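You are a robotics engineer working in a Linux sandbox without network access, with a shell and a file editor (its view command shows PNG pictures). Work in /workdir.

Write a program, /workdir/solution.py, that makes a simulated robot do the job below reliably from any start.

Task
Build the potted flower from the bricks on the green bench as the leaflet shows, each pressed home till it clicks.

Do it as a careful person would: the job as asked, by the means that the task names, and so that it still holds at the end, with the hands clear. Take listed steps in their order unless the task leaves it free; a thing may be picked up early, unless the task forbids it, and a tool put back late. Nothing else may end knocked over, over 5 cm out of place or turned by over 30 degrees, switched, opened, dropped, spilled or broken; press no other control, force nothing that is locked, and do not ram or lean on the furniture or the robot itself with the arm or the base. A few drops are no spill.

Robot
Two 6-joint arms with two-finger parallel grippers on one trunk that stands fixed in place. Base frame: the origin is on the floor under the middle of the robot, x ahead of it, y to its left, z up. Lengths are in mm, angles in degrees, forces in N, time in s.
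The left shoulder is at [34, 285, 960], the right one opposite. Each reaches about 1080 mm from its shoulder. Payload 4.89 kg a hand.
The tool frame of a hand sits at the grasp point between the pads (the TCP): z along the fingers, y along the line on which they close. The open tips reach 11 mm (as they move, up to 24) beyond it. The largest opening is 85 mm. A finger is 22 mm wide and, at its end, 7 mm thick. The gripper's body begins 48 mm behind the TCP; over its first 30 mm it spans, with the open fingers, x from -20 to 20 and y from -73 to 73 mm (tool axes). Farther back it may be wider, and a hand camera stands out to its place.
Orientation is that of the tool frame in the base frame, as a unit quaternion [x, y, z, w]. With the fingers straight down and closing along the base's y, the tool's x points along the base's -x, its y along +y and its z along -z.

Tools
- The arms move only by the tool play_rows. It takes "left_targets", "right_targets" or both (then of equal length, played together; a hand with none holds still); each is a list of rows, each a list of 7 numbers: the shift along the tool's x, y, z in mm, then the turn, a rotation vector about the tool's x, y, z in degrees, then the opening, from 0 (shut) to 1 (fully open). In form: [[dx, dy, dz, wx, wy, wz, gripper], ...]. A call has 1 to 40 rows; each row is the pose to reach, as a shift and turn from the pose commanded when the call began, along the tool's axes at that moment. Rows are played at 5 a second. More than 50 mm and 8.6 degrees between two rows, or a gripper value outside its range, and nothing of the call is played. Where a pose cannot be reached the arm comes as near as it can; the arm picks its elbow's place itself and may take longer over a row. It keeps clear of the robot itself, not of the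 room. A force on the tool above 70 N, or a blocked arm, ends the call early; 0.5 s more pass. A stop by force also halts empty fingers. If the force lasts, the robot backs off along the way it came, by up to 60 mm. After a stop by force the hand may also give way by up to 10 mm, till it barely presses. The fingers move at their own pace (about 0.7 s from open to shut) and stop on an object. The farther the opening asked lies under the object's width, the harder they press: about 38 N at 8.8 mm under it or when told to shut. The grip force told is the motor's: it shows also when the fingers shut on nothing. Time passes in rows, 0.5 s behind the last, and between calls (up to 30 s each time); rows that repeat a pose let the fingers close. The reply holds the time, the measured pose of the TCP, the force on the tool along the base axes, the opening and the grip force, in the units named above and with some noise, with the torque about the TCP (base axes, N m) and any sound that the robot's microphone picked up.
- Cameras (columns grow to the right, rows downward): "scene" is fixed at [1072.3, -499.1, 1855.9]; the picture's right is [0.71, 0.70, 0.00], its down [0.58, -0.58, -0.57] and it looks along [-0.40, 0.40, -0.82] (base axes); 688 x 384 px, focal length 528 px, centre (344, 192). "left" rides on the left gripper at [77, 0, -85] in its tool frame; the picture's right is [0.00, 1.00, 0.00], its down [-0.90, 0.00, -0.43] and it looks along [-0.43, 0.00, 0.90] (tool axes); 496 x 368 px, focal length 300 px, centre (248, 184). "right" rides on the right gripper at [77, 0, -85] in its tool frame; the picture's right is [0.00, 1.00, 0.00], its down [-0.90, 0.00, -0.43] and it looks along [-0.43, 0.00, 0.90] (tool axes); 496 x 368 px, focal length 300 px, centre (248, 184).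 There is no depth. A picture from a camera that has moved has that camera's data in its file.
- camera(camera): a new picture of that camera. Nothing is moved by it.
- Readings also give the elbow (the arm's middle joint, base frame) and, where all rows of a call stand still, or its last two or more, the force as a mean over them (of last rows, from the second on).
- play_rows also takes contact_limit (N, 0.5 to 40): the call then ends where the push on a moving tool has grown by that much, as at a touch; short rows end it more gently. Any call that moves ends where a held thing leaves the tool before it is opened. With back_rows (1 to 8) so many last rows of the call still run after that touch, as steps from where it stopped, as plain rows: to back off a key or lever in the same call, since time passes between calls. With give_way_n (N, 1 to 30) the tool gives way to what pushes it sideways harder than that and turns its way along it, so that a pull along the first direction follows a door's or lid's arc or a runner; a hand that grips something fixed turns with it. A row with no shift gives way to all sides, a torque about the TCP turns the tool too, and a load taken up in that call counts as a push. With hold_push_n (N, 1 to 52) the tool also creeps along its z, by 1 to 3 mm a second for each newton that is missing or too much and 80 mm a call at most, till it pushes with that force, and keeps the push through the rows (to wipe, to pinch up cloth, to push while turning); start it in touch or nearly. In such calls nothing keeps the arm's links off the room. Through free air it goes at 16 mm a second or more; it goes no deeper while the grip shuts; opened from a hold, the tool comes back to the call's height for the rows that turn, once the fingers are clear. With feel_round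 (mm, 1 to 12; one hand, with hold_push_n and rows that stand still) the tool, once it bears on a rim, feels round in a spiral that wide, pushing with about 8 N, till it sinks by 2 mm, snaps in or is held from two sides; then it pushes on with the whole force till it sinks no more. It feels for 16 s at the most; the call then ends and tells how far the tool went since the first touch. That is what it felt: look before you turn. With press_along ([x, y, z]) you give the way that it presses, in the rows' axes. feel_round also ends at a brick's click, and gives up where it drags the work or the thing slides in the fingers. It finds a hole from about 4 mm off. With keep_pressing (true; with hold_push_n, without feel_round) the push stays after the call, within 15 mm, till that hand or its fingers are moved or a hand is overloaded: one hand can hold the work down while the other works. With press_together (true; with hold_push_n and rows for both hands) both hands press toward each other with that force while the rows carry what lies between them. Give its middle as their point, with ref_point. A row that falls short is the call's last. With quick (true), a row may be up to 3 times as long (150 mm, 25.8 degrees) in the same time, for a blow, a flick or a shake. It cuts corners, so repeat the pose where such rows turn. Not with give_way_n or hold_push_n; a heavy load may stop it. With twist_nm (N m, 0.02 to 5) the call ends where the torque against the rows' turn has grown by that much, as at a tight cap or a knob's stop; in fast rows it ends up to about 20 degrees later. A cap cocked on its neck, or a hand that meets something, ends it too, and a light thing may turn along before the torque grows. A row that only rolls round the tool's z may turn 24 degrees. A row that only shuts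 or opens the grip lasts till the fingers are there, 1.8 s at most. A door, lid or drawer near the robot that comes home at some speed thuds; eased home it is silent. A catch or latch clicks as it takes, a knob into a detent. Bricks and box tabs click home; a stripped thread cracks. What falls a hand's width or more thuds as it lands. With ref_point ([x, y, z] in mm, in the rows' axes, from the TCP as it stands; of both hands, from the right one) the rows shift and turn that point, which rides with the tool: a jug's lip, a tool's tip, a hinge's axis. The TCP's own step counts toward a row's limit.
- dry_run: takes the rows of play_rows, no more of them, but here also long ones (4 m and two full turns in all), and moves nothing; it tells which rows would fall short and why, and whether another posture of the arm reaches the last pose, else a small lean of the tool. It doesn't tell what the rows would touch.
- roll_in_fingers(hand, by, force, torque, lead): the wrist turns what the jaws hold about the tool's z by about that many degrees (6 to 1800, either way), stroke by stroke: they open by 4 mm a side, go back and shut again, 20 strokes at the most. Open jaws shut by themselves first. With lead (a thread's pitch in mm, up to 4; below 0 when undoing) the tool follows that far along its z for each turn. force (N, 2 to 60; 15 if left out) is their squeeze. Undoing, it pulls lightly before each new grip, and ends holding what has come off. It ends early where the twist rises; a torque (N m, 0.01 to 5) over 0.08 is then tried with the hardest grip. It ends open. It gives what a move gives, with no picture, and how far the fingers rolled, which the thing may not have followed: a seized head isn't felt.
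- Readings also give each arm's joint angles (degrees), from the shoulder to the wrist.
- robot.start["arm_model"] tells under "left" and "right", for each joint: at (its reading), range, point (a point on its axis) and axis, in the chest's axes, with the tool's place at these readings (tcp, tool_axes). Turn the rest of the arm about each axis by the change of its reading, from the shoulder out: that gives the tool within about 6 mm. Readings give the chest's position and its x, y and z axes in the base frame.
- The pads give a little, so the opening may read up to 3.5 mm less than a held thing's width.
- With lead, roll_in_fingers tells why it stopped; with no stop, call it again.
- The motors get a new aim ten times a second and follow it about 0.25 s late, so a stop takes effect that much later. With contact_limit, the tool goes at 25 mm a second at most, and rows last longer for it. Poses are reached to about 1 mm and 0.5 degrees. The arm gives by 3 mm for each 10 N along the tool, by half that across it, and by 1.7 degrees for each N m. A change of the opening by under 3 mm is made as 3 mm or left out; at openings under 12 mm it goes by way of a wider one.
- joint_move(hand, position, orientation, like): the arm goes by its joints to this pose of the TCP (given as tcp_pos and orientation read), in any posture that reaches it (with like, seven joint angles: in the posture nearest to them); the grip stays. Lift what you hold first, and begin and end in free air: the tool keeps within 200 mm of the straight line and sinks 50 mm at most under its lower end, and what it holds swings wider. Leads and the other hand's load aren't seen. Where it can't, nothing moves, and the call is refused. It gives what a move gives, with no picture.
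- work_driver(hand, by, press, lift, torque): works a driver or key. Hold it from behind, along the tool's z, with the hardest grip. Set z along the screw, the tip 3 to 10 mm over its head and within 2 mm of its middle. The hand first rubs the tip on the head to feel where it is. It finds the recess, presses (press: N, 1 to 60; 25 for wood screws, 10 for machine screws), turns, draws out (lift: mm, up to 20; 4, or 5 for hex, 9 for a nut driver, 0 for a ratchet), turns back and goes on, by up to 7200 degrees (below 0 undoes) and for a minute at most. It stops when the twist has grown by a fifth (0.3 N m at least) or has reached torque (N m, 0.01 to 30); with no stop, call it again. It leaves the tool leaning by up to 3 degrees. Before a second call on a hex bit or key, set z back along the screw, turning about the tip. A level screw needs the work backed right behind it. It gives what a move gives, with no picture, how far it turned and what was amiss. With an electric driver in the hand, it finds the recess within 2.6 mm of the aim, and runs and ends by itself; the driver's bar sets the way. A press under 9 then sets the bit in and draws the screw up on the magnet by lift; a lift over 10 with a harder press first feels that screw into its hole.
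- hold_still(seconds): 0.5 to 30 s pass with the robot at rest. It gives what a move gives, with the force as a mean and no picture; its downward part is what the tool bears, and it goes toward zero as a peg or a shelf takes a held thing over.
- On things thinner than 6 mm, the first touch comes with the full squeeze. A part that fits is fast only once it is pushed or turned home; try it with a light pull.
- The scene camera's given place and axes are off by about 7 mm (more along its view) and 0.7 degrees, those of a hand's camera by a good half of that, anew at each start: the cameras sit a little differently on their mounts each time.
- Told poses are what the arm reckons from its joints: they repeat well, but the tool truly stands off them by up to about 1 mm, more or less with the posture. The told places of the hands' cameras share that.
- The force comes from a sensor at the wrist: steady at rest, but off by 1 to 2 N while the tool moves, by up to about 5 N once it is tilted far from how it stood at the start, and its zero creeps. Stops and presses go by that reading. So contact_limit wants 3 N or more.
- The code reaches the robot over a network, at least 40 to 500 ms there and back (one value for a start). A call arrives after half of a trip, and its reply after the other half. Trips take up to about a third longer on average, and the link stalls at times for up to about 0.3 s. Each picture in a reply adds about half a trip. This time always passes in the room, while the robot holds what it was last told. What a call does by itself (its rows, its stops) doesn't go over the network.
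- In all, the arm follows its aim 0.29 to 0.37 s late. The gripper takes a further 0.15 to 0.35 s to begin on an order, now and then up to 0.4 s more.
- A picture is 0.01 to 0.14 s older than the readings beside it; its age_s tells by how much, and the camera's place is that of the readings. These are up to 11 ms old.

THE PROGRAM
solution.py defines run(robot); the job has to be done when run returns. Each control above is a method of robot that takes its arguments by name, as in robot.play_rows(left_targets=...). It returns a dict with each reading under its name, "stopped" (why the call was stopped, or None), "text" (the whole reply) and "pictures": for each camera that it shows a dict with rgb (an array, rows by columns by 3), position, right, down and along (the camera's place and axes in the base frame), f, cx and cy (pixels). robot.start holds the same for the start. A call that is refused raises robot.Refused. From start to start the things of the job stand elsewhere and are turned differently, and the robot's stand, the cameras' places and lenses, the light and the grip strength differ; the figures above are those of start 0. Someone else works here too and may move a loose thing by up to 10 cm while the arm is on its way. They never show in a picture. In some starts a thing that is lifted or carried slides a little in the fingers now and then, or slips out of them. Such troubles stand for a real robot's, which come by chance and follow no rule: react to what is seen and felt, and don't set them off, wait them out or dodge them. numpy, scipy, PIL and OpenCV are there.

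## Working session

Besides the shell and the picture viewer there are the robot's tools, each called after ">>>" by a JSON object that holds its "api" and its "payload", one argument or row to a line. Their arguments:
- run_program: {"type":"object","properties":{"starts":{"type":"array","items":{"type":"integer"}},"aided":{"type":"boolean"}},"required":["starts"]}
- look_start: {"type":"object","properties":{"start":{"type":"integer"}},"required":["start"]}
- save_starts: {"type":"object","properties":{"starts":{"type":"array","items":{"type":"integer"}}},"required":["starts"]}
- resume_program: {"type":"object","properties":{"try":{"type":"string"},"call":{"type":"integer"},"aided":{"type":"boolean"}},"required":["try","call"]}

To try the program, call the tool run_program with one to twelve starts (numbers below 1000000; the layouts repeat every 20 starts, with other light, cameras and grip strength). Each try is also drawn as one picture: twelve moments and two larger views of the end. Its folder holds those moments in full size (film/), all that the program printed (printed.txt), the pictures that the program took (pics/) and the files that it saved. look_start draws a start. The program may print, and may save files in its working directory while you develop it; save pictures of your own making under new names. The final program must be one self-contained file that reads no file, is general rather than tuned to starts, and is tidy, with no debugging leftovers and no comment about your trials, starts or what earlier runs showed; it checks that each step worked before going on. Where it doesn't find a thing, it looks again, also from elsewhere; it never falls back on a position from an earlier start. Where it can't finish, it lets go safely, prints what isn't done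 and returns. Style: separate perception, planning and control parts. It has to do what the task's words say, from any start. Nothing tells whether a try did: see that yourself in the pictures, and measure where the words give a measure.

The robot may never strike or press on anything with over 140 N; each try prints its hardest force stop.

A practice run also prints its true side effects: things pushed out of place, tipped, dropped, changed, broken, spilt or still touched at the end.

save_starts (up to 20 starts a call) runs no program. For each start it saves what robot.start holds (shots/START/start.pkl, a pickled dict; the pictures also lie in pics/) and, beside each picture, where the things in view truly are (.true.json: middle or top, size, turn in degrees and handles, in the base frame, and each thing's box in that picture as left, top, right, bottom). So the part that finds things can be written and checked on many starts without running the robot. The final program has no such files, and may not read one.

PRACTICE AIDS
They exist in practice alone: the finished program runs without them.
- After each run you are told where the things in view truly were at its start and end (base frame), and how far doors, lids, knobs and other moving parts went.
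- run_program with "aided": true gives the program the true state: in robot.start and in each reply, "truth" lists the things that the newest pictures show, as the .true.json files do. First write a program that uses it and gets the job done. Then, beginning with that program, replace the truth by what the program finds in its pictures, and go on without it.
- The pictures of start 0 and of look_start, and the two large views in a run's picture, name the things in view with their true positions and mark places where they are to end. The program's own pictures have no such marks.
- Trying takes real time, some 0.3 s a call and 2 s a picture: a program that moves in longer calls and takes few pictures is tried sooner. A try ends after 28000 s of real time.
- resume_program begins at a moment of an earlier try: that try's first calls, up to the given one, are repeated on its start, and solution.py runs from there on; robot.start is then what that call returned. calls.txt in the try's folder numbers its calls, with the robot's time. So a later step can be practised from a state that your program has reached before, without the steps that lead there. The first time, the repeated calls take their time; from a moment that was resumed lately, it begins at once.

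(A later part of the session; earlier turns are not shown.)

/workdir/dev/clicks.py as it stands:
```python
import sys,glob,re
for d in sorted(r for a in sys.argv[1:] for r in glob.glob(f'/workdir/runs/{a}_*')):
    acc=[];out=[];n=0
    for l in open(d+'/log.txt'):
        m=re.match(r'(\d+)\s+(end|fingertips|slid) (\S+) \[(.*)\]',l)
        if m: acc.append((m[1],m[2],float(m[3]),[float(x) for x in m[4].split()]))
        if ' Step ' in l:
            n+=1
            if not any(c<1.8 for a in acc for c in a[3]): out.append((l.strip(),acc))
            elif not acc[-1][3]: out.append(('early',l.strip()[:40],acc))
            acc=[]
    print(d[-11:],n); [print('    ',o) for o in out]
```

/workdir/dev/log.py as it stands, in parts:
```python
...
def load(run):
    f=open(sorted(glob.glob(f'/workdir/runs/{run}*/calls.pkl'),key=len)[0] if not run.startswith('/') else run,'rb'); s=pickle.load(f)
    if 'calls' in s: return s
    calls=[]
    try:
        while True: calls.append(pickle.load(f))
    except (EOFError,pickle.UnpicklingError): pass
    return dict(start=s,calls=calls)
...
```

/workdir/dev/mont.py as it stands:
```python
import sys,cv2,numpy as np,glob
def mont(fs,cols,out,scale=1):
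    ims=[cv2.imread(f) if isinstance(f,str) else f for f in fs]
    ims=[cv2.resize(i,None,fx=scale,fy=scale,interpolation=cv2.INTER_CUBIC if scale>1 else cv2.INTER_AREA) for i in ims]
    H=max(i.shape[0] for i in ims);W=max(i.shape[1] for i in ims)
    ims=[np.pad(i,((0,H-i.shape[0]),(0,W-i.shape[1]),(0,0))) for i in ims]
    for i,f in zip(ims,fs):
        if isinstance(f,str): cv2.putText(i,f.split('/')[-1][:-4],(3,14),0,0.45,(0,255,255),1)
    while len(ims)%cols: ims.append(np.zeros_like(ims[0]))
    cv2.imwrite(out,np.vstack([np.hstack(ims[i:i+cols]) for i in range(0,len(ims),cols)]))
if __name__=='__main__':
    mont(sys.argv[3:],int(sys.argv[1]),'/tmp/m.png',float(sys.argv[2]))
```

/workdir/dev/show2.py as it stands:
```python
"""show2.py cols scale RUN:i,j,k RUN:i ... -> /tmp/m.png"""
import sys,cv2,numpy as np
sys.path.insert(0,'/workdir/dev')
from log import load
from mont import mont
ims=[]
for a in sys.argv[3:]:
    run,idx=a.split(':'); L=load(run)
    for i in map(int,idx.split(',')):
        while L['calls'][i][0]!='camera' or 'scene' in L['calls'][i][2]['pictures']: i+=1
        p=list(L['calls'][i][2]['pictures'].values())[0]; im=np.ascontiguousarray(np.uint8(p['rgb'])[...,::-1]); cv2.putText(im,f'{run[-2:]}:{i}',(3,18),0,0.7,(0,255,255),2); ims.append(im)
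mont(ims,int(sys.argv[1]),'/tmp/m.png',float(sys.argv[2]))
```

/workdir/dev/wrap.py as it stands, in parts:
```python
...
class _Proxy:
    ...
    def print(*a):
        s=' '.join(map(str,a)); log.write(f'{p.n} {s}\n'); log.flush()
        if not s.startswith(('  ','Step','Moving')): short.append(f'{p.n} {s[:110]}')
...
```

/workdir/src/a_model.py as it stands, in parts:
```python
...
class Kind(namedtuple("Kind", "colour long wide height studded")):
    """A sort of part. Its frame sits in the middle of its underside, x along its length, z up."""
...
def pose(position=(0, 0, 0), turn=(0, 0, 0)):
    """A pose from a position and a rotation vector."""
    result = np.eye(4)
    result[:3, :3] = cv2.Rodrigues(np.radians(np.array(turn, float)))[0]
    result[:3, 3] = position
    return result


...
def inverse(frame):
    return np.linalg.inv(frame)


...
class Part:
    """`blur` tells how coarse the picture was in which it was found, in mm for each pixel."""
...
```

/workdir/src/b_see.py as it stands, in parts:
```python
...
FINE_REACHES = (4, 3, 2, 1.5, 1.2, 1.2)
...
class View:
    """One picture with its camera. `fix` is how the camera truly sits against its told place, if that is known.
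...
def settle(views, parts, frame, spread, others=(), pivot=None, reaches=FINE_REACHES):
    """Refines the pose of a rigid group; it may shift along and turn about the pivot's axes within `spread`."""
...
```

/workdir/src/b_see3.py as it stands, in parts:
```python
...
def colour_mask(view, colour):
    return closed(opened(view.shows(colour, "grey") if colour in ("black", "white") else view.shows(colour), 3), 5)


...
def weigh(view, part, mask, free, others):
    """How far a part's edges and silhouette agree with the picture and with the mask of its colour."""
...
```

```bash
cd /workdir; sed -n 330,400p src/c_plan.py; python3 dev/log.py 033_start88817 280 352 | cut -c1-150; python3 dev/show2.py 3 1.0 033_start88817:274,290,317,328,340,352
```

```text
def pressing_poses(top, number, start):
    """Poses of the shut fingertips on a slot's part: over the middle of what bears it, then over its ends.

    Above the stem a push on an end would lever the bloom off, so there the middle is pressed twice.
    """
    slot, studs = SLOTS[number], studs_under(number)
    frame = top.base @ slot.place @ pose((*studs.mean(0), slot.kind.top + tip_reach(0)))
    tools = tool_pose(frame[:3, 3], heading(frame[:3, 0]) + np.arange(0, 360, 90))
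    gaps = Room(top).gaps(tools, 0)[1]
    tool = min(zip(tools, gaps), key=lambda way: awkwardness(*way) + turn_between(start, way[0]) / 100)[0]
    is_pot = all(other.kind != STEM for other in SLOTS[:number + 1])
    return [shifted(tool, frame[:3, 0] * x) for x in ((0, -PITCH, PITCH) if is_pot else (0, 0))]


def awkwardness(tool, gap):
    """Small where the wrist is near the middle of its range and the arm has room."""
    return abs(wrap(yaw_and_tilt(tool)[0] - facing_yaw(BUILDER, tool[:3, 3]))) / 60 + max(0, 25 - gap) / 5


def direct_grasps(top, part, number, others):
    """The grasps from straight above that let the builder set the part in a slot, as (cost, grasp)."""
    if part.stands_on(top.height):
        for grasp, gap in grasps(Room(top, BUILDER, others), part, [Style()]):
            ways = seatings(top, number, as_held(grasp), grasp.width)
            if ways:
                yield (min(awkwardness(*way[1:]) for way in ways) + awkwardness(grasp.tool, AMPLE_GAP)
                       + max(0, 6 - gap) + (grasp.width > 40), grasp)


def is_handy(top, part, without):
    """Whether the builder can take the part from straight above, even when the plant has grown up to its slot."""
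    numbers = [number for number in range(top.built, len(SLOTS)) if SLOTS[number].kind == part.kind]
    return all(any(direct_grasps(top, part, number, top.parts(without, number))) for number in numbers[-1:])


def orient_base(top):
    """Of the two ways that the leaves can point on the square base plate, picks the one with more room to work."""
    def cost(base):
        top.base, total = base, 0.0
        for number, slot in enumerate(SLOTS):
            total += min((awkwardness(tool, gap) for grip, width, _ in grips(Part(slot.kind, np.eye(4)), 0.0)
                          for _, tool, gap in seatings(top, number, Part(slot.kind, inverse(grip)), width)),
                         default=100)
        return total

    top.base = min(turned(top.base, (0, 90)), key=cost)


def free_spots(top, radius, near, without=None):
    """Places on the bench, well in from its edge; the best first: near by and with free bench for that radius."""
    bench = top.bare
    for part in top.loose + top.plant[:1]:
        bench |= cells_near(part.middle, part.kind.size[0] / 2 + 2 * CELL)
    bench = closed(np.pad(bench, 5), 5)[5:-5, 5:-5] & ~top.cluttered
    inland = cv2.distanceTransform(np.uint8(np.pad(bench, 1)), cv2.DIST_L2, 5)[1:-1, 1:-1] * CELL
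    spots = top.cells[inland > radius + CELL]
    clearance = box_gaps(spots[:, None] + (0, 0, 5), 0.0, Room(top, BUILDER, top.parts(without)).boxes, radius)
    cost = np.linalg.norm(spots - near, axis=1) + 12 * (radius - clearance)
    return spots[[index for index in np.argsort(cost) if clearance[index] > radius / 2]]


def fingertip_height(tool, opening):
    """The height of the fingers' lowest corner."""
    return tool[2, 3] + tip_reach(opening) * tool[2, 2] - FINGER_WIDTH / 2 * abs(tool[2, 0])


def landing(held, width, spot, yaw, tilt):
    """The tool pose that sets a held part down on the spot, as low as part and fingers allow."""
    tool = tool_pose((0, 0, 0), yaw, tilt)
280 t668 play r n3 g0  p[ 643.2 -138.6  809.6] (85, 0) F[ 0.4 -0.3 -0.7] w63.7  
281 t670 play r n3 g0  p[ 643.6 -140.2  809.5] (86, 0) F[ 0.5 -0.2 -0.9] w63.7  
282 t672 play r n4 g0 {'contact_limit': 4} p[ 643.2 -139.3  807.7] (86, 0) F[ 0.2 -0.5 -0.4] w63.7  stopped in row 3 (right hand): the force on the to
283 t674 play r n6 g0 {'hold_push_n': 8} p[ 643.4 -139.3  807.6] (86, 0) F[-0.5  0.8  7.8] w63.7  
284 t676 play r n6 g0 {'hold_push_n': 14} p[ 643.5 -139.3  807.4] (85, 0) F[-1.7  0.4 14.2] w63.7  
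285 t678 play r n6 g0 {'hold_push_n': 21} p[ 643.3 -139.6  800.9] (85, 0) F[ 0.3 -0.6 13.8] w63.7  
286 t681 play r n6 g0 {'hold_push_n': 30} p[ 643.1 -139.3  789.5] (85, 0) F[ 0.4 -0.1 -0.2] w63.2  stopped in row 6 (right hand): the held thing left 
287 t683 play r n6 g0 {'hold_push_n': 1} p[ 644.9 -139.1  789.3] (85, 0) F[-0.1 -0.2  1.7] w63.2  
288 t685 play r n3 g76  p[ 645.  -139.1  788.2] (85, 0) F[ 0.7  0.1 -0.6] w75.6  
289 t688 play r n6 g76  p[ 644.5 -139.   843.7] (85, 0) F[ 0.8 -0.2 -1.1] w75.6  
290 camera right
291 t691 play r n3 g0  p[ 645.8 -137.3  848.8] (85, 0) F[ 0.9 -0.1 -0.8] w0.0  
292 t693 play r n3 g0  p[ 645.7 -137.2  848.8] (85, 0) F[ 0.5 -0.4 -0.6] w0.0  
293 t696 play r n13 g0 {'contact_limit': 5.0} p[ 645.8 -137.5  823. ] (85, 0) F[ 0.3 -0.6  1. ] w0.0  stopped in row 12 (right hand): the force on the
294 t699 play r n6 g0 {'hold_push_n': 8} p[ 646.  -137.5  822.8] (85, 0) F[-1.8 -1.3  8.7] w0.0  
295 t701 play r n6 g0 {'hold_push_n': 14} p[ 646.  -137.3  822.7] (85, 0) F[-1.4 -3.2 12.9] w0.0  
296 t703 play r n6 g0 {'hold_push_n': 21} p[ 646.  -137.3  822.7] (85, 0) F[-1.7 -1.9 21.1] w0.0  
297 t706 play r n6 g0 {'hold_push_n': 30} p[ 646.1 -137.3  822.6] (85, 0) F[-3.8 -3.1 29.9] w0.0  
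298 t708 play r n6 g0 {'hold_push_n': 1} p[ 646.3 -137.2  822.9] (85, 0) F[ 0.2 -0.2  2.3] w0.0  
299 t710 play r n3 g0  p[ 646.  -136.9  834.5] (85, 0) F[ 0.6 -0.1 -1. ] w0.0  
300 t712 play r n3 g0  p[ 629.9 -135.5  834.4] (85, 0) F[ 0.6  0.2 -0.3] w0.0  
301 t714 play r n8 g0 {'contact_limit': 5.0} p[ 629.8 -136.1  823.1] (85, 0) F[ 0.6 -0.2  0.1] w0.0  stopped in row 7 (right hand): the force on the t
302 t716 play r n6 g0 {'hold_push_n': 8} p[ 629.7 -136.1  823. ] (85, 0) F[0.9 0.9 5.8] w0.0  
303 t719 play r n6 g0 {'hold_push_n': 14} p[ 629.7 -136.2  822.9] (85, 0) F[-1.2  0.2 14.8] w0.0  
304 t721 play r n6 g0 {'hold_push_n': 21} p[ 629.7 -136.1  822.8] (85, 0) F[-1.2 -2.2 21.2] w0.0  
305 t723 play r n6 g0 {'hold_push_n': 30} p[ 629.8 -136.   822.8] (85, 0) F[-3.4 -2.9 30.2] w0.0  
306 t725 play r n6 g0 {'hold_push_n': 1} p[ 630.  -136.   823.1] (85, 0) F[ 0.5 -0.4  0.1] w0.0  
307 t727 play r n3 g0  p[ 629.5 -136.   834.1] (85, 0) F[ 0.7 -0.3 -0.4] w0.0  
308 t729 play r n5 g0  p[ 661.6 -138.6  834.4] (85, 0) F[ 0.5 -0.1 -0.4] w0.0  
309 t732 play r n8 g0 {'contact_limit': 5.0} p[ 662.  -138.7  822.9] (85, 0) F[ 0.5  0.1 -0.4] w0.0  stopped in row 7 (right hand): the force on the t
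310 t734 play r n6 g0 {'hold_push_n': 8} p[ 662.8 -138.4  819.9] (85, 0) F[ 2.1 -0.7  7.5] w0.0  
311 t736 play r n6 g0 {'hold_push_n': 14} p[ 662.8 -138.4  819.8] (85, 0) F[ 0.4 -1.1 13.9] w0.0  
312 t739 play r n6 g0 {'hold_push_n': 21} p[ 662.5 -138.3  819.4] (85, 0) F[-1.2 -1.7 20.7] w0.0  
313 t741 play r n6 g0 {'hold_push_n': 30} p[ 662.4 -138.3  819.2] (85, 0) F[-3.7 -2.6 29.2] w0.0  
314 t743 play r n6 g0 {'hold_push_n': 1} p[ 662.5 -138.3  819.6] (85, 0) F[ 0.4 -0.1  0.1] w0.0  
315 t745 play r n3 g0  p[ 661.4 -138.2  831.7] (85, 0) F[ 0.4 -0.3 -0.5] w0.0  
316 t747 play r n5 g85  p[ 645.9 -137.2  873.4] (85, 0) F[ 0.7 -0.2 -0.2] w85.3  
317 camera right
318 t753 play r n18 g76  p[ 476.9 -152.   812.6] (-24, 0) F[ 0.5 -0.5 -0.5] w75.9  
319 camera right
320 t756 play r n5 g76  p[ 476.2 -152.5  782.4] (-24, 0) F[ 0.6 -0.6 -0.7] w75.9  
321 t760 play r n13 g76 {'contact_limit': 5.0} p[ 476.9 -152.4  754.2] (-24, 0) F[ 0.4 -0.8  1. ] w76.4  stopped in row 12 (right hand): the force on 
322 t762 play r n3 g76  p[ 475.8 -153.1  758.2] (-24, 0) F[ 0.8 -0.1 -0.5] w75.9  
323 t763 play r n3 g76  p[ 476.7 -152.4  759.2] (-24, 0) F[ 1.  -0.2 -0.5] w75.9  
324 t765 play r n3 g76  p[ 475.8 -152.5  758.5] (-24, 0) F[ 0.6 -0.4  0. ] w75.9  
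325 t767 play r n3 g0  p[ 475.8 -152.4  758.6] (-25, 0) F[ 1.  -0.4 -0.4] w63.7  
326 t770 play r n5 g0  p[ 475.5 -152.4  788.3] (-25, 0) F[ 1.  -0.2 -0.8] w63.7  
327 t774 play r n19 g0  p[ 646.6 -106.   832.9] (84, 0) F[ 0.2 -0.1 -0.5] w63.7  
328 camera right
329 t778 play r n3 g0  p[ 645.9 -106.8  834. ] (84, 0) F[ 0.3 -0.2 -0.4] w63.7  
330 t781 play r n10 g0 {'contact_limit': 5.0} p[ 646.6 -106.2  809.5] (84, 0) F[ 0.9 -0.6 -0.1] w63.7  
331 t782 play r n3 g0 {'contact_limit': 4} p[ 646.8 -106.3  807.3] (84, 0) F[ 0.4 -0.5 -0.3] w63.7  stopped in row 3 (right hand): the force on the to
332 t784 play r n3 g0  p[ 645.2 -107.6  808.4] (84, 0) F[ 0.4  0.  -0.2] w63.7  
333 t786 play r n3 g0  p[ 645.6 -108.3  808.4] (84, 0) F[ 0.6  0.1 -0.5] w63.7  
334 t788 play r n4 g0 {'contact_limit': 4} p[ 646.9 -107.3  806.5] (84, 0) F[ 0.9  0.1 -0.5] w63.7  stopped in row 4 (right hand): the force on the to
335 t790 play r n6 g0 {'hold_push_n': 8} p[ 646.6 -107.5  806.2] (84, 0) F[0.6 1.1 7.7] w63.7  
336 t792 play r n6 g0 {'hold_push_n': 14} p[ 646.6 -107.5  806.1] (84, 0) F[-1.1  0.4 14.2] w63.7  
337 t795 play r n6 g0 {'hold_push_n': 21} p[ 646.6 -108.   800.7] (84, 0) F[-0.2 -1.4 17.7] w63.7  
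338 t797 play r n6 g0 {'hold_push_n': 30} p[ 645.8 -108.   789.7] (84, 0) F[ 0.1 -0.4  0.9] w63.7  stopped in row 6 (right hand): the held thing left 
339 t800 play r n6 g0 {'hold_push_n': 1} p[ 647.5 -107.7  789.9] (84, 0) F[ 0.5 -0.4  2.1] w63.7  
340 t802 play r n3 g76  p[ 647.4 -107.8  789.1] (84, 0) F[ 0.5 -0.2 -0.3] w75.9  
341 t804 play r n6 g76  p[ 646.9 -107.8  844. ] (84, 0) F[ 0.5 -0.3 -0.6] w75.9  
342 camera right
343 t808 play r n3 g0  p[ 648.5 -106.4  849.2] (84, 0) F[ 0.7 -0.4 -0.4] w0.0  
344 t810 play r n3 g0  p[ 647.8 -107.2  849.1] (84, 0) F[ 0.7 -0.5 -0.6] w0.0  
345 t813 play r n13 g0 {'contact_limit': 5.0} p[ 647.5 -107.1  821.5] (84, 0) F[ 0.2 -0.8  0.6] w0.0  stopped in row 13 (right hand): the force on the
346 t815 play r n6 g0 {'hold_push_n': 8} p[ 647.6 -106.7  820.9] (84, 0) F[-1.5 -1.9  8.9] w0.0  
347 t818 play r n6 g0 {'hold_push_n': 14} p[ 647.4 -106.3  820.3] (84, 0) F[-0.9 -0.3 14.4] w0.0  
348 t820 play r n6 g0 {'hold_push_n': 21} p[ 647.4 -106.2  818.5] (84, 0) F[-4.5  0.8 21.6] w0.0 click 
349 t822 play r n6 g0 {'hold_push_n': 30} p[ 647.5 -106.2  818.5] (84, 0) F[-4.8 -1.6 29.8] w0.0  
350 t825 play r n6 g0 {'hold_push_n': 1} p[ 647.5 -107.3  818.7] (84, 0) F[-0.1 -0.7  2.1] w0.0  
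351 t826 play r n3 g0  p[ 647.6 -107.1  830. ] (84, 0) F[ 0.6 -0.2 -0.3] w0.0  
```

View /tmp/m.png

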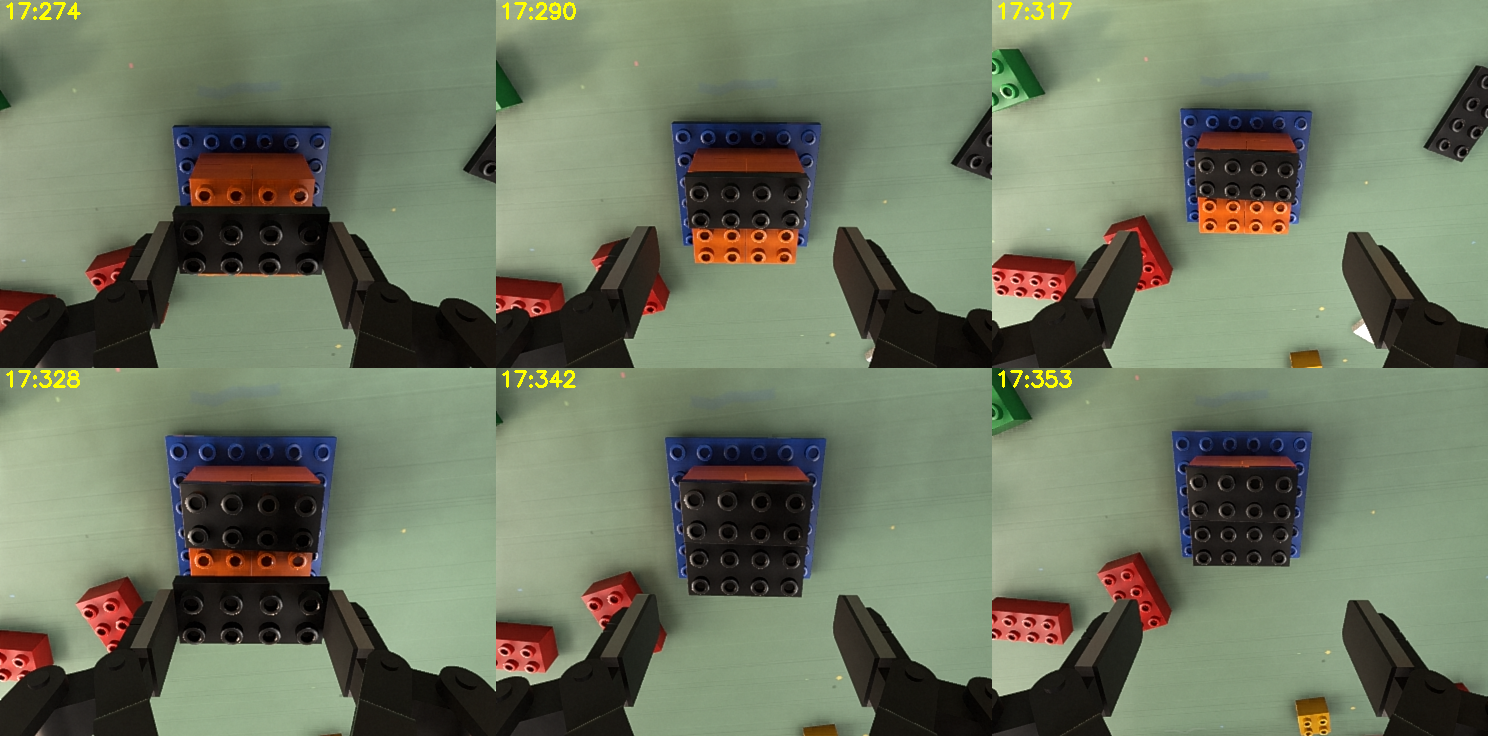

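```bash
cd /workdir; python3 dev/clicks.py 023 024 025 026 031 032 | grep -v early | grep -B1 "^   " | cut -c1-260; echo; grep -h fingertips runs/0[23][1-6]_*/log.txt | awk '{print $3}' | sort -n | uniq -c | tr '\n' ';'; ls /tmp/study_* | wc -l
```

```text
023_start49 15
     ('119 Step 2: the orange 2x4 brick is pressed home.', [('80', 'end', 2.8, [2.5]), ('85', 'end', 2.6, [2.5]), ('100', 'fingertips', -0.1, []), ('108', 'fingertips', -0.1, []), ('116', 'fingertips', -0.1, [])])
--
025_start65 15
     ('134 Step 2: the orange 2x4 brick is pressed home.', [('95', 'end', 2.8, [2.6]), ('100', 'end', 2.7, [2.6]), ('115', 'fingertips', -0.1, []), ('123', 'fingertips', -0.2, []), ('131', 'fingertips', -0.0, [])])
--
025_start70 15
     ('449 Step 9: the red 2x2 brick is pressed home.', [('424', 'end', 2.4, [2.5]), ('427', 'end', 2.4, [2.5]), ('440', 'fingertips', 0.1, []), ('446', 'fingertips', -0.1, [])])

      2 -3.2;      1 -3.1;      2 -2.8;      1 -2.6;      1 -0.4;      6 -0.3;     19 -0.2;     39 -0.1;     20 -0.0;     31 0.0;     42 0.1;     23 0.2;      4 0.3;      5 0.4;      2 0.6;      2 0.8;      1 0.9;      3 1.0;      1 1.1;      1 1.2;      1 1.4;      2 4.1;      1 4.3;29
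```

```bash
cd /workdir; cat > /tmp/s4.py <<'EOF'
import sys,glob,re,numpy as np
sys.path.insert(0,'/workdir/dev')
from log import load
for d in sorted(glob.glob('/workdir/runs/0[23]*')):
    run=d.split('/')[-1]
    if int(run[:3]) not in (23,24,25,26,31,32,33): continue
    steps=[int(l.split()[0]) for l in open(d+'/log.txt') if ' Step ' in l]
    L=load(run); C=[(i,r.get('heard')) for i,(n,k,r) in enumerate(L['calls']) if r.get('heard') and ('click' in str(r['heard']) or 'pop' in str(r['heard']))]
    per=[]; lo=0
    for s in steps:
        per.append(''.join('c'*str(h).count('click')+'P'*str(h).count('pop') for i,h in C if lo<=i<s) or '-'); lo=s
    if any(p!='c' for p in per): print(run,' '.join(per))
EOF
OMP_NUM_THREADS=1 python3 /tmp/s4.py
```

```text
023_start42 c c c c c c c c c cPc c c c c c
025_start61 c c c c c c c c c c c cP c cc c
025_start64 c Pc cc c c c c c c c c c c c c
025_start70 c c c c c c c c c c c cPc c c c
026_start7118 c cP cc c c c c c c c c c c c c
033_start88817 c c c c - c - c cc c c c c c cc
```

```bash
cd /workdir; sleep 200; ls /tmp/study_* | wc -l; cat > /tmp/s5.py <<'EOF'
import sys,glob; sys.path.insert(0,'/workdir/dev')
exec(open('/workdir/dev/common.py').read())
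from log import load
rows=[]
for f in sorted(glob.glob('/tmp/study_*.pkl')):
    D=pickle.load(open(f,'rb')); L=load(D[0]['run'])
    for d in D:
        kind=Kind(*d['kind']); dz=(d['found']-d['prior'])[2,3]
        if abs(dz)<0.7 and kind.colour!='black': continue
        view=View(L['calls'][d['i']][2]['pictures']['right'],d['fix'],d['opening'],d['mount']); held=Part(kind,d['prior'])
        group, expected, mask = [Part(held.kind, np.eye(4))], view.tool @ held.pose, colour_mask(view, held.kind.colour)
        pivot, sliding = view.tool @ pose(held.middle), (5, 1, 4, 0.5, 6, 0.7)
        def fit(guess, spread, reaches=FINE_REACHES):
            part = Part(held.kind, settle([view], group, guess, spread, pivot=pivot, reaches=reaches))
            return weigh(view, part, mask, view.open_field, ())
        firm, loose = fit(expected, (3, 1, 0.4, 0.3, 0.4, 0.5)), fit(expected, sliding, (7, 5) + FINE_REACHES)
        F=inverse(view.tool)@firm.part.pose-d['prior']; Lo=inverse(view.tool)@loose.part.pose-d['prior']
        N=[n.strip() for _,n in d['notes'] if 'first' in n]; first=float(N[0].split()[1]) if N else np.nan
        print(d['run'][9:].rjust(6),d['i'],kind.colour,'edges %.2f %.2f gain %5.2f'%(firm.edges,loose.edges,loose.edges-firm.edges),'firm',F[:3,3].round(1),'loose',Lo[:3,3].round(1),'chosen dz %.1f'%dz,'first+dz %.1f'%(first+dz),d['outcome'])
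EOF
OMP_NUM_THREADS=1 python3 /tmp/s5.py | sort -k3,3 -s
```

```text
36
 20001 226 black edges 0.81 0.84 gain  0.03 firm [0.1 0.1 0.2] loose [-0.5  0.2  1.1] chosen dz 0.2 first+dz 4.0 0
 20001 249 black edges 0.85 0.85 gain -0.01 firm [-0.3  0.3  0.1] loose [-0.3  0.3  0.1] chosen dz 0.1 first+dz 3.2 0
 20003 181 black edges 0.74 0.75 gain  0.02 firm [ 0.3 -0.   0.1] loose [-0.4  0.1  1.4] chosen dz 1.4 first+dz 5.3 0
 20003 204 black edges 0.76 0.74 gain -0.01 firm [-0.7  0.1  0.1] loose [-1.   0.1  0.5] chosen dz 0.1 first+dz 3.6 0
 31009 154 black edges 0.84 0.88 gain  0.04 firm [ 1.  -0.4  0.2] loose [ 0.1 -0.4  1.3] chosen dz 1.3 first+dz 4.3 0
 31009 178 black edges 0.89 0.89 gain -0.00 firm [-0.1 -0.5  0. ] loose [-0.2 -0.5  0.2] chosen dz 0.0 first+dz 3.1 0
 60007 192 black edges 0.86 0.85 gain -0.01 firm [-0.6 -0.   0.1] loose [-1.2 -0.1  1.1] chosen dz 0.1 first+dz 3.8 0
 60007 216 black edges 0.87 0.87 gain  0.00 firm [ 0.1 -0.   0.2] loose [-0.6 -0.   1.2] chosen dz 1.2 first+dz 3.7 0
  6017 182 black edges 0.67 0.75 gain  0.08 firm [ 0.8 -0.   0.1] loose [-0.3 -0.   1.4] chosen dz 1.4 first+dz 4.0 2
  6017 249 black edges 0.70 0.76 gain  0.06 firm [-0.1 -0.1  0.1] loose [-1.3  0.   1.8] chosen dz 1.8 first+dz 4.5 0
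  6017 272 black edges 0.66 0.77 gain  0.11 firm [ 0.4 -0.1  0.1] loose [-0.8 -0.   1.3] chosen dz 1.3 first+dz 3.6 0
 70005 223 black edges 0.72 0.79 gain  0.07 firm [-1.2  0.5  0.1] loose [-1.7  0.5  1.2] chosen dz 1.2 first+dz 4.8 2
 70005 268 black edges 0.68 0.79 gain  0.11 firm [-0.7  0.4  0.1] loose [-1.2  0.5  1.2] chosen dz 1.2 first+dz 3.4 0
 70005 290 black edges 0.80 0.79 gain -0.01 firm [-0.3  0.5  0.1] loose [-1.   0.5  0.6] chosen dz 0.1 first+dz 2.9 0
 70011 230 black edges 0.85 0.88 gain  0.03 firm [ 0.4 -0.3  0.2] loose [-0.2 -0.3  1.2] chosen dz 1.2 first+dz 3.7 1
 70011 280 black edges 0.82 0.83 gain  0.02 firm [ 0.4 -0.3  0.1] loose [ 0.  -0.3  0.5] chosen dz 0.1 first+dz 4.2 1
 70013 227 black edges 0.81 0.82 gain  0.01 firm [-0.1 -0.3  0.1] loose [-0.4 -0.2  0.6] chosen dz 0.1 first+dz 3.3 0
 70013 249 black edges 0.69 0.73 gain  0.05 firm [ 0.6 -0.4  0.1] loose [ 0.4 -0.3  0.6] chosen dz 1.1 first+dz 3.4 0
 70017 161 black edges 0.88 0.88 gain -0.00 firm [-0.1  0.2  0.1] loose [-0.6  0.2  0.8] chosen dz 0.1 first+dz 3.7 1
 70017 210 black edges 0.82 0.81 gain -0.01 firm [-0.3  0.2  0.2] loose [-0.6  0.2  0.6] chosen dz 0.2 first+dz 3.2 1
 70019 196 black edges 0.68 0.81 gain  0.13 firm [ 0.6 -0.   0.1] loose [-0.1  0.   1.6] chosen dz 1.6 first+dz 3.9 0
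 70019 218 black edges 0.84 0.81 gain -0.03 firm [0.2 0.  0.2] loose [-0.3 -0.   0.9] chosen dz 0.2 first+dz 3.2 0
  9320 152 black edges 0.65 0.79 gain  0.14 firm [ 0.9 -0.3  0.1] loose [-0.1 -0.3  2.1] chosen dz 2.1 first+dz 5.1 0
  9320 174 black edges 0.55 0.75 gain  0.19 firm [-0.4 -0.3  0.1] loose [-1.2 -0.1  1.8] chosen dz 2.9 first+dz 6.4 2
  9320 218 black edges 0.74 0.75 gain  0.01 firm [ 1.1 -0.4  0.1] loose [-0.1 -0.3  1.8] chosen dz 1.8 first+dz 4.0 0
  9322 272 black edges 0.25 0.36 gain  0.11 firm [-1.  0. -0.] loose [ 1.  -0.2  1.5] chosen dz 3.1 first+dz 5.8 0
  9322 295 black edges 0.83 0.82 gain -0.01 firm [-0.8 -0.1  0.1] loose [-1.1 -0.1  0.5] chosen dz 0.1 first+dz 3.3 0
 20004 185 black edges 0.90 0.91 gain  0.00 firm [ 0.   0.2 -0.1] loose [-0.1  0.2 -0. ] chosen dz -0.1 first+dz 2.7 0
 20004 216 black edges 0.85 0.85 gain -0.00 firm [0.4 0.2 0.2] loose [-0.3  0.2  1. ] chosen dz 0.2 first+dz 4.3 0
 31008 218 black edges 0.63 0.71 gain  0.08 firm [-0.3 -0.1  0.1] loose [-0.8 -0.1  1.3] chosen dz 2.3 first+dz 5.0 1
 31008 268 black edges 0.71 0.77 gain  0.06 firm [ 0.1 -0.1  0.1] loose [-1.  -0.1  1.2] chosen dz 1.2 first+dz 3.2 1
442014 152 black edges 0.86 0.86 gain  0.00 firm [-0.  -0.1  0.2] loose [-0.3 -0.1  0.6] chosen dz 0.2 first+dz 4.0 0
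442014 176 black edges 0.89 0.89 gain  0.00 firm [-0.3 -0.2  0.2] loose [-0.7 -0.2  0.7] chosen dz 0.2 first+dz 3.4 0
 50002 251 black edges 0.88 0.50 gain -0.38 firm [-1.6  0.3 -0. ] loose [ 0.4  0.2 -1. ] chosen dz -0.0 first+dz 3.8 2
 50002 296 black edges 0.89 0.88 gain -0.00 firm [0.1 0.4 0.1] loose [-0.4  0.4  0.7] chosen dz 0.1 first+dz 3.9 0
 50002 320 black edges 0.90 0.90 gain  0.01 firm [0.2 0.4 0. ] loose [-0.1  0.3  0.4] chosen dz 0.0 first+dz 2.8 0
 50010 206 black edges 0.87 0.88 gain  0.00 firm [-0.3  0.1  0.1] loose [-0.4  0.1  0.3] chosen dz 0.1 first+dz 3.1 0
 50010 230 black edges 0.83 0.83 gain  0.00 firm [0.8 0.1 0.2] loose [0.3 0.  0.6] chosen dz 0.2 first+dz 4.3 1
 50011 163 black edges 0.81 0.84 gain  0.03 firm [0.2 0.2 0.2] loose [-0.3  0.2  0.8] chosen dz 0.2 first+dz 3.5 0
 50011 195 black edges 0.82 0.83 gain  0.00 firm [-0.2  0.2  0. ] loose [-0.4  0.2  0.1] chosen dz 0.0 first+dz 3.9 0
 50018 162 black edges 0.85 0.86 gain  0.00 firm [-0.7 -0.3  0.1] loose [-1.  -0.3  0.4] chosen dz 0.1 first+dz 3.1 0
 50018 186 black edges 0.83 0.84 gain  0.01 firm [ 0.4 -0.2  0.2] loose [-0.4 -0.2  1.2] chosen dz 1.2 first+dz 3.8 0
 60006 252 black edges 0.81 0.81 gain  0.00 firm [-0.1  0.1  0.1] loose [-0.1  0.1  0.1] chosen dz 0.1 first+dz 3.2 0
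 60006 276 black edges 0.83 0.84 gain  0.01 firm [0.2 0.1 0.2] loose [-0.3  0.1  0.9] chosen dz 0.2 first+dz 3.9 0
 60016 209 black edges 0.76 0.87 gain  0.11 firm [-0.3 -0.2  0.1] loose [-0.9 -0.2  1.3] chosen dz 1.3 first+dz 3.5 0
 60016 234 black edges 0.68 0.61 gain -0.07 firm [0.4 0.  0. ] loose [ 1.8  0.2 -2.5] chosen dz 1.0 first+dz 3.7 0
 70012 230 black edges 0.89 0.88 gain -0.01 firm [-0.8  0.   0.1] loose [-1.3  0.   1. ] chosen dz 0.1 first+dz 3.0 0
 70012 253 black edges 0.65 0.78 gain  0.12 firm [0.3 0.2 0.1] loose [-0.5  0.2  1.7] chosen dz 1.7 first+dz 5.1 0
 70015 204 black edges 0.85 0.85 gain -0.00 firm [-0.8  0.4  0. ] loose [-0.9  0.4  0.1] chosen dz 0.0 first+dz 2.7 1
 70015 258 black edges 0.77 0.82 gain  0.05 firm [-0.4  0.5  0.2] loose [-1.2  0.5  1.3] chosen dz 1.3 first+dz 4.0 1
  9340 171 black edges 0.78 0.76 gain -0.02 firm [-0.  -0.1  0.2] loose [-0.7 -0.   1.2] chosen dz 0.2 first+dz 3.4 1
  9340 205 black edges 0.60 0.69 gain  0.09 firm [ 0.4 -0.2  0.1] loose [-0.6  0.   1.3] chosen dz 2.6 first+dz 3.7 1
 81001 219 black edges 0.80 0.80 gain -0.00 firm [-0.5  0.4  0.1] loose [-1.   0.4  0.8] chosen dz 0.1 first+dz 3.5 0
 81001 242 black edges 0.84 0.84 gain  0.00 firm [0.1 0.4 0.1] loose [-0.2  0.4  0.5] chosen dz 0.1 first+dz 2.9 1
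 82303 178 black edges 0.79 0.80 gain  0.01 firm [-0.1 -0.3  0.1] loose [-0.3 -0.2  0.4] chosen dz 0.1 first+dz 4.1 2
 82303 201 black edges 0.83 0.81 gain -0.02 firm [-0.6  0.  -0.1] loose [-0.1  0.1 -0.7] chosen dz -0.1 first+dz 2.4 2
 82303 224 black edges 0.80 0.79 gain -0.02 firm [-0.  -0.1 -0.1] loose [ 0.6 -0.  -0.9] chosen dz -0.1 first+dz 2.8 2
 82303 247 black edges 0.80 0.80 gain  0.01 firm [ 0.   0.  -0.1] loose [ 0.5  0.1 -0.9] chosen dz -0.1 first+dz 2.1 0
 82303 271 black edges 0.82 0.82 gain -0.00 firm [-0.8 -0.2  0.1] loose [-0.9 -0.2  0.4] chosen dz 0.1 first+dz 3.0 0
 83605 186 black edges 0.68 0.78 gain  0.10 firm [ 0.7 -0.   0.1] loose [0.2 0.  1.1] chosen dz 1.1 first+dz 4.3 0
 83605 211 black edges 0.69 0.72 gain  0.03 firm [-0.4  0.   0. ] loose [-1.   0.   0.7] chosen dz 1.2 first+dz 4.1 2
 83605 257 black edges 0.62 0.58 gain -0.03 firm [ 0.3 -0.   0.1] loose [ 0.2  0.  -1.2] chosen dz 1.5 first+dz 4.9 2
 83605 304 black edges 0.67 0.69 gain  0.02 firm [-0.4 -0.1  0.1] loose [-1.2 -0.1  0.3] chosen dz 1.0 first+dz 4.3 0
 84907 215 black edges 0.85 0.84 gain -0.00 firm [-0.3 -0.   0.2] loose [-0.6 -0.   0.7] chosen dz 0.2 first+dz 3.7 0
 84907 239 black edges 0.84 0.85 gain  0.01 firm [0.5 0.  0.2] loose [0.1 0.  0.8] chosen dz 0.2 first+dz 3.9 0
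 86209 155 black edges 0.86 0.85 gain -0.00 firm [ 0.1 -0.2  0.2] loose [-0.3 -0.2  0.7] chosen dz 0.2 first+dz 3.2 0
 86209 178 black edges 0.87 0.88 gain  0.00 firm [ 0.2 -0.2  0.1] loose [-0.5 -0.2  0.9] chosen dz 0.1 first+dz 3.5 0
 87513 196 black edges 0.60 0.74 gain  0.14 firm [0.8 0.2 0. ] loose [-0.1 -0.1  2.1] chosen dz 2.4 first+dz 5.2 2
 87513 241 black edges 0.71 0.74 gain  0.03 firm [ 0.2 -0.1  0.1] loose [-0.8  0.1  1.8] chosen dz 1.8 first+dz 4.4 2
 87513 286 black edges 0.72 0.76 gain  0.04 firm [-0.2 -0.1  0.1] loose [-1.3  0.   1.9] chosen dz 1.9 first+dz 4.5 2
 87513 331 black edges 0.76 0.74 gain -0.02 firm [ 0.4 -0.1  0.1] loose [-1.2  0.1  2.2] chosen dz 0.1 first+dz 3.8 0
 87513 355 black edges 0.63 0.67 gain  0.04 firm [-0.4 -0.2  0.1] loose [-0.7 -0.2  0.9] chosen dz 1.8 first+dz 4.6 2
 87513 401 black edges 0.80 0.70 gain -0.10 firm [ 0.2 -0.2  0.1] loose [-0.9  0.1  1.6] chosen dz 0.1 first+dz 3.4 0
 88817 274 black edges 0.80 0.82 gain  0.02 firm [ 0.1 -0.2  0.2] loose [-0.6 -0.1  1.4] chosen dz 1.4 first+dz 5.1 1
 88817 328 black edges 0.82 0.85 gain  0.03 firm [-0.4 -0.1  0.1] loose [-1.4 -0.1  1.2] chosen dz 1.2 first+dz 3.9 1
 90119 199 black edges 0.58 0.77 gain  0.18 firm [ 1.1 -0.2  0.1] loose [0.3 0.1 1.6] chosen dz 1.6 first+dz 4.5 0
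 90119 224 black edges 0.55 0.79 gain  0.24 firm [ 1.1 -0.3  0.1] loose [0.2 0.1 1.6] chosen dz 1.6 first+dz 4.4 0
 91402 278 black edges 0.81 0.79 gain -0.02 firm [-0.3  0.2  0.2] loose [-0.7  0.2  0.7] chosen dz 0.2 first+dz 3.2 0
 91402 305 black edges 0.71 0.83 gain  0.12 firm [1.1 0.2 0.1] loose [0.2 0.2 1.1] chosen dz 1.1 first+dz 3.7 0
 92708 233 black edges 0.74 0.75 gain  0.01 firm [-0.1  0.3  0.1] loose [-0.8  0.3  1.2] chosen dz 1.2 first+dz 3.2 0
 92708 257 black edges 0.60 0.72 gain  0.12 firm [-0.1  0.1  0.1] loose [-1.   0.3  1.2] chosen dz 2.9 first+dz 4.6 0
 94012 229 black edges 0.91 0.91 gain -0.00 firm [0.  0.1 0.1] loose [-0.1  0.1  0.3] chosen dz 0.1 first+dz 3.2 1
 94012 265 black edges 0.77 0.78 gain  0.01 firm [-0.4  0.2  0.1] loose [-0.6  0.2  0.7] chosen dz 0.1 first+dz 3.4 1
 95316 179 black edges 0.79 0.78 gain -0.01 firm [-0.4  0.3  0.1] loose [-0.5  0.3  0.2] chosen dz 0.1 first+dz 3.0 0
 95316 203 black edges 0.65 0.66 gain  0.01 firm [-1.2  0.1  0. ] loose [-1.1  0.1  0.2] chosen dz 1.3 first+dz 4.0 2
 95316 250 black edges 0.71 0.71 gain -0.00 firm [0.4 0.3 0.1] loose [-0.3  0.3  0.8] chosen dz 0.8 first+dz 3.6 0
 20003 278 green edges 0.69 0.70 gain  0.01 firm [ 0.2  0.  -0. ] loose [0.  0.  0.1] chosen dz 0.8 first+dz 4.5 2
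 60006 366 green edges 0.20 0.47 gain  0.27 firm [ 0.5  0.2 -0. ] loose [1.6 0.3 2.7] chosen dz 4.7 first+dz 7.6 0
 70015 356 green edges 0.73 0.73 gain -0.00 firm [0.1 0.3 0. ] loose [-0.3  0.3  0.5] chosen dz 1.1 first+dz 3.9 0
 87513 506 green edges 0.68 0.82 gain  0.13 firm [ 0.9 -0.1  0.2] loose [-0.1 -0.3  1.6] chosen dz 1.6 first+dz 4.4 0
 88817 453 green edges 0.68 0.85 gain  0.17 firm [-1.5 -0.2 -0.1] loose [ 0.3 -0.1 -1.9] chosen dz -1.9 first+dz 2.8 2
  6017 90 orange edges 0.86 0.94 gain  0.07 firm [-0.4 -0.  -0.3] loose [ 0.7 -0.1 -1.5] chosen dz -1.5 first+dz 3.6 0
 50002 205 orange edges 0.57 0.92 gain  0.35 firm [1.1 0.3 0. ] loose [0.1 0.4 2.6] chosen dz 2.6 first+dz 5.8 0
 50011 62 orange edges 0.55 0.89 gain  0.34 firm [-0.5 -0.2 -0.1] loose [ 0.4  0.2 -2.1] chosen dz -2.1 first+dz 1.4 0
 50011 114 orange edges 0.52 0.90 gain  0.38 firm [1.2 0.4 0. ] loose [0.7 0.1 1.6] chosen dz 1.6 first+dz 5.4 0
 87513 101 orange edges 0.87 0.92 gain  0.06 firm [ 0.4 -0.2 -0.2] loose [ 0.9 -0.2 -1.2] chosen dz -1.2 first+dz 3.0 0
 91402 212 orange edges 0.85 0.91 gain  0.06 firm [0.9 0.1 0.2] loose [0.1 0.2 1.4] chosen dz 1.4 first+dz 4.4 0
 20003 380 red edges 0.28 0.31 gain  0.03 firm [0.5 0.1 0. ] loose [-0.1  0.1 -2.5] chosen dz 4.3 first+dz 8.9 2
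  9320 304 red edges 0.87 0.91 gain  0.04 firm [-1.6 -0.2 -0.1] loose [-0.5 -0.3 -1.2] chosen dz -1.2 first+dz 2.1 0
  9320 373 red edges 0.26 0.68 gain  0.42 firm [-0.2 -0.2  0. ] loose [-0.1 -0.3  5. ] chosen dz 5.7 first+dz 6.9 0
 31008 479 red edges 0.82 0.86 gain  0.03 firm [0. 0. 0.] loose [ 1.3 -0.1 -1.1] chosen dz -1.1 first+dz 1.6 0
 31008 497 red edges 0.80 0.83 gain  0.02 firm [ 0.4 -0.   0.1] loose [-0.5 -0.2  1.5] chosen dz 1.5 first+dz 2.7 0
 60006 430 red edges 0.87 0.87 gain  0.01 firm [-0.6  0.2 -0.1] loose [ 0.1  0.2 -1.1] chosen dz -1.1 first+dz 1.3 0
 60006 466 red edges 0.20 0.93 gain  0.73 firm [0.6 0.4 0. ] loose [0.4 0.3 4.1] chosen dz 4.1 first+dz 7.9 0
 86209 342 red edges 0.25 0.54 gain  0.29 firm [0.6 0.1 0. ] loose [ 0.9 -0.2  2.5] chosen dz 3.2 first+dz 6.4 0
 87513 546 red edges 0.83 0.89 gain  0.06 firm [ 0.5 -0.2 -0.2] loose [ 0.8 -0.2 -0.9] chosen dz -0.9 first+dz 4.3 0
 90119 381 red edges 0.40 0.83 gain  0.44 firm [ 0.   0.1 -0. ] loose [0.4 0.1 1.6] chosen dz 1.6 first+dz 4.3 0
 95316 442 red edges 0.43 0.82 gain  0.40 firm [ 0.8 -0.3  0. ] loose [-1.5  0.2  4. ] chosen dz 4.0 first+dz 7.1 0
 84907 437 white edges 0.97 0.97 gain  0.00 firm [0.5 0.1 0.1] loose [-0.4  0.2  1.3] chosen dz 1.3 first+dz 3.8 0
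 50011 306 yellow edges 0.90 0.92 gain  0.02 firm [0.7 0.1 0.1] loose [-0.   0.2  1.2] chosen dz 1.2 first+dz 4.1 0
 82303 394 yellow edges 0.40 0.91 gain  0.51 firm [ 1.1 -0.  -0. ] loose [-0.1 -0.3  3.1] chosen dz 3.1 first+dz 6.4 0
 92708 402 yellow edges 0.59 0.89 gain  0.30 firm [1.6 0.1 0.1] loose [0.9 0.1 2.4] chosen dz 2.4 first+dz 6.0 2
```

```bash
cd /workdir; grep -E "fingertips (-[1-9]|0\.[6-9]|[1-9])" runs/0[23]*/log.txt | cut -c6-; for r in $(grep -lE "fingertips -[1-9]" runs/0[23][1-6]_*/log.txt); do echo $r; grep -B4 -A4 -E "fingertips -[1-9]" $r | cut -c1-110; done
```

```text
020_start25/log.txt:1200    fingertips 0.7 [-0.5]
020_start26/log.txt:110    fingertips 4.2 []
020_start26/log.txt:118    fingertips 4.1 []
020_start26/log.txt:126    fingertips 4.3 []
020_start26/log.txt:588    fingertips 4.3 []
020_start26/log.txt:596    fingertips 4.0 []
020_start26/log.txt:604    fingertips 4.3 []
021_start23/log.txt:368    fingertips 4.1 []
021_start24/log.txt:499    fingertips -3.1 []
021_start24/log.txt:502    fingertips -2.8 []
021_start24/log.txt:505    fingertips -3.2 []
021_start24/log.txt:628    fingertips -3.2 []
021_start24/log.txt:631    fingertips -2.6 []
021_start24/log.txt:634    fingertips -2.8 []
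025_start61/log.txt:299    fingertips 1.0 [0.1]
025_start61/log.txt:333    fingertips 1.1 [-0.4]
026_start4815/log.txt:210    fingertips 0.9 []
026_start4815/log.txt:218    fingertips 1.0 []
026_start4815/log.txt:226    fingertips 0.6 []
026_start4815/log.txt:261    fingertips 0.6 []
026_start4815/log.txt:269    fingertips 0.8 []
026_start4815/log.txt:277    fingertips 1.0 []
033_start88817/log.txt:299    fingertips 4.1 []
033_start88817/log.txt:307    fingertips 4.3 []
033_start88817/log.txt:315    fingertips 0.8 []
033_start88817/log.txt:389    fingertips 1.2 []
033_start88817/log.txt:396    fingertips 1.4 []
runs/021_start24/log.txt
435    end -2.5 [0.1]
438    confirm True [0.93 1.   1.   0.96] 0.5
438 Step 3: the orange 2x4 brick is pressed home.
466 Trouble: no orange 2x4 brick can be taken.
499    fingertips -3.1 []
502    fingertips -2.8 []
505    fingertips -3.2 []
508 Trouble: the orange 2x4 brick does not go home.
509 Moving the orange 2x4 brick to where it is easier to take.
509    0.7 right (0, 0, 0, 0) [503.  91. 773.] [-0.  0.  1.] [435. -60. 764.] [75. -0.]
517    stick [0.88 0.39 0.89]
--
523    stick [0.26 0.26 0.26]
525 Trouble: the orange 2x4 brick sticks to the plant.
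561 Trouble: no orange 2x4 brick can be taken.
594 Trouble: no orange 2x4 brick can be taken.
628    fingertips -3.2 []
631    fingertips -2.6 []
634    fingertips -2.8 []
637 Trouble: the orange 2x4 brick does not go home.
638 Moving the orange 2x4 brick to where it is easier to take.
638    0.8 right (0, 0, 0, 0) [505.  92. 773.] [-0. -0.  1.] [435. -60. 764.] [-105.   -0.]
640 Trouble: the orange 2x4 brick is not as it was.
```

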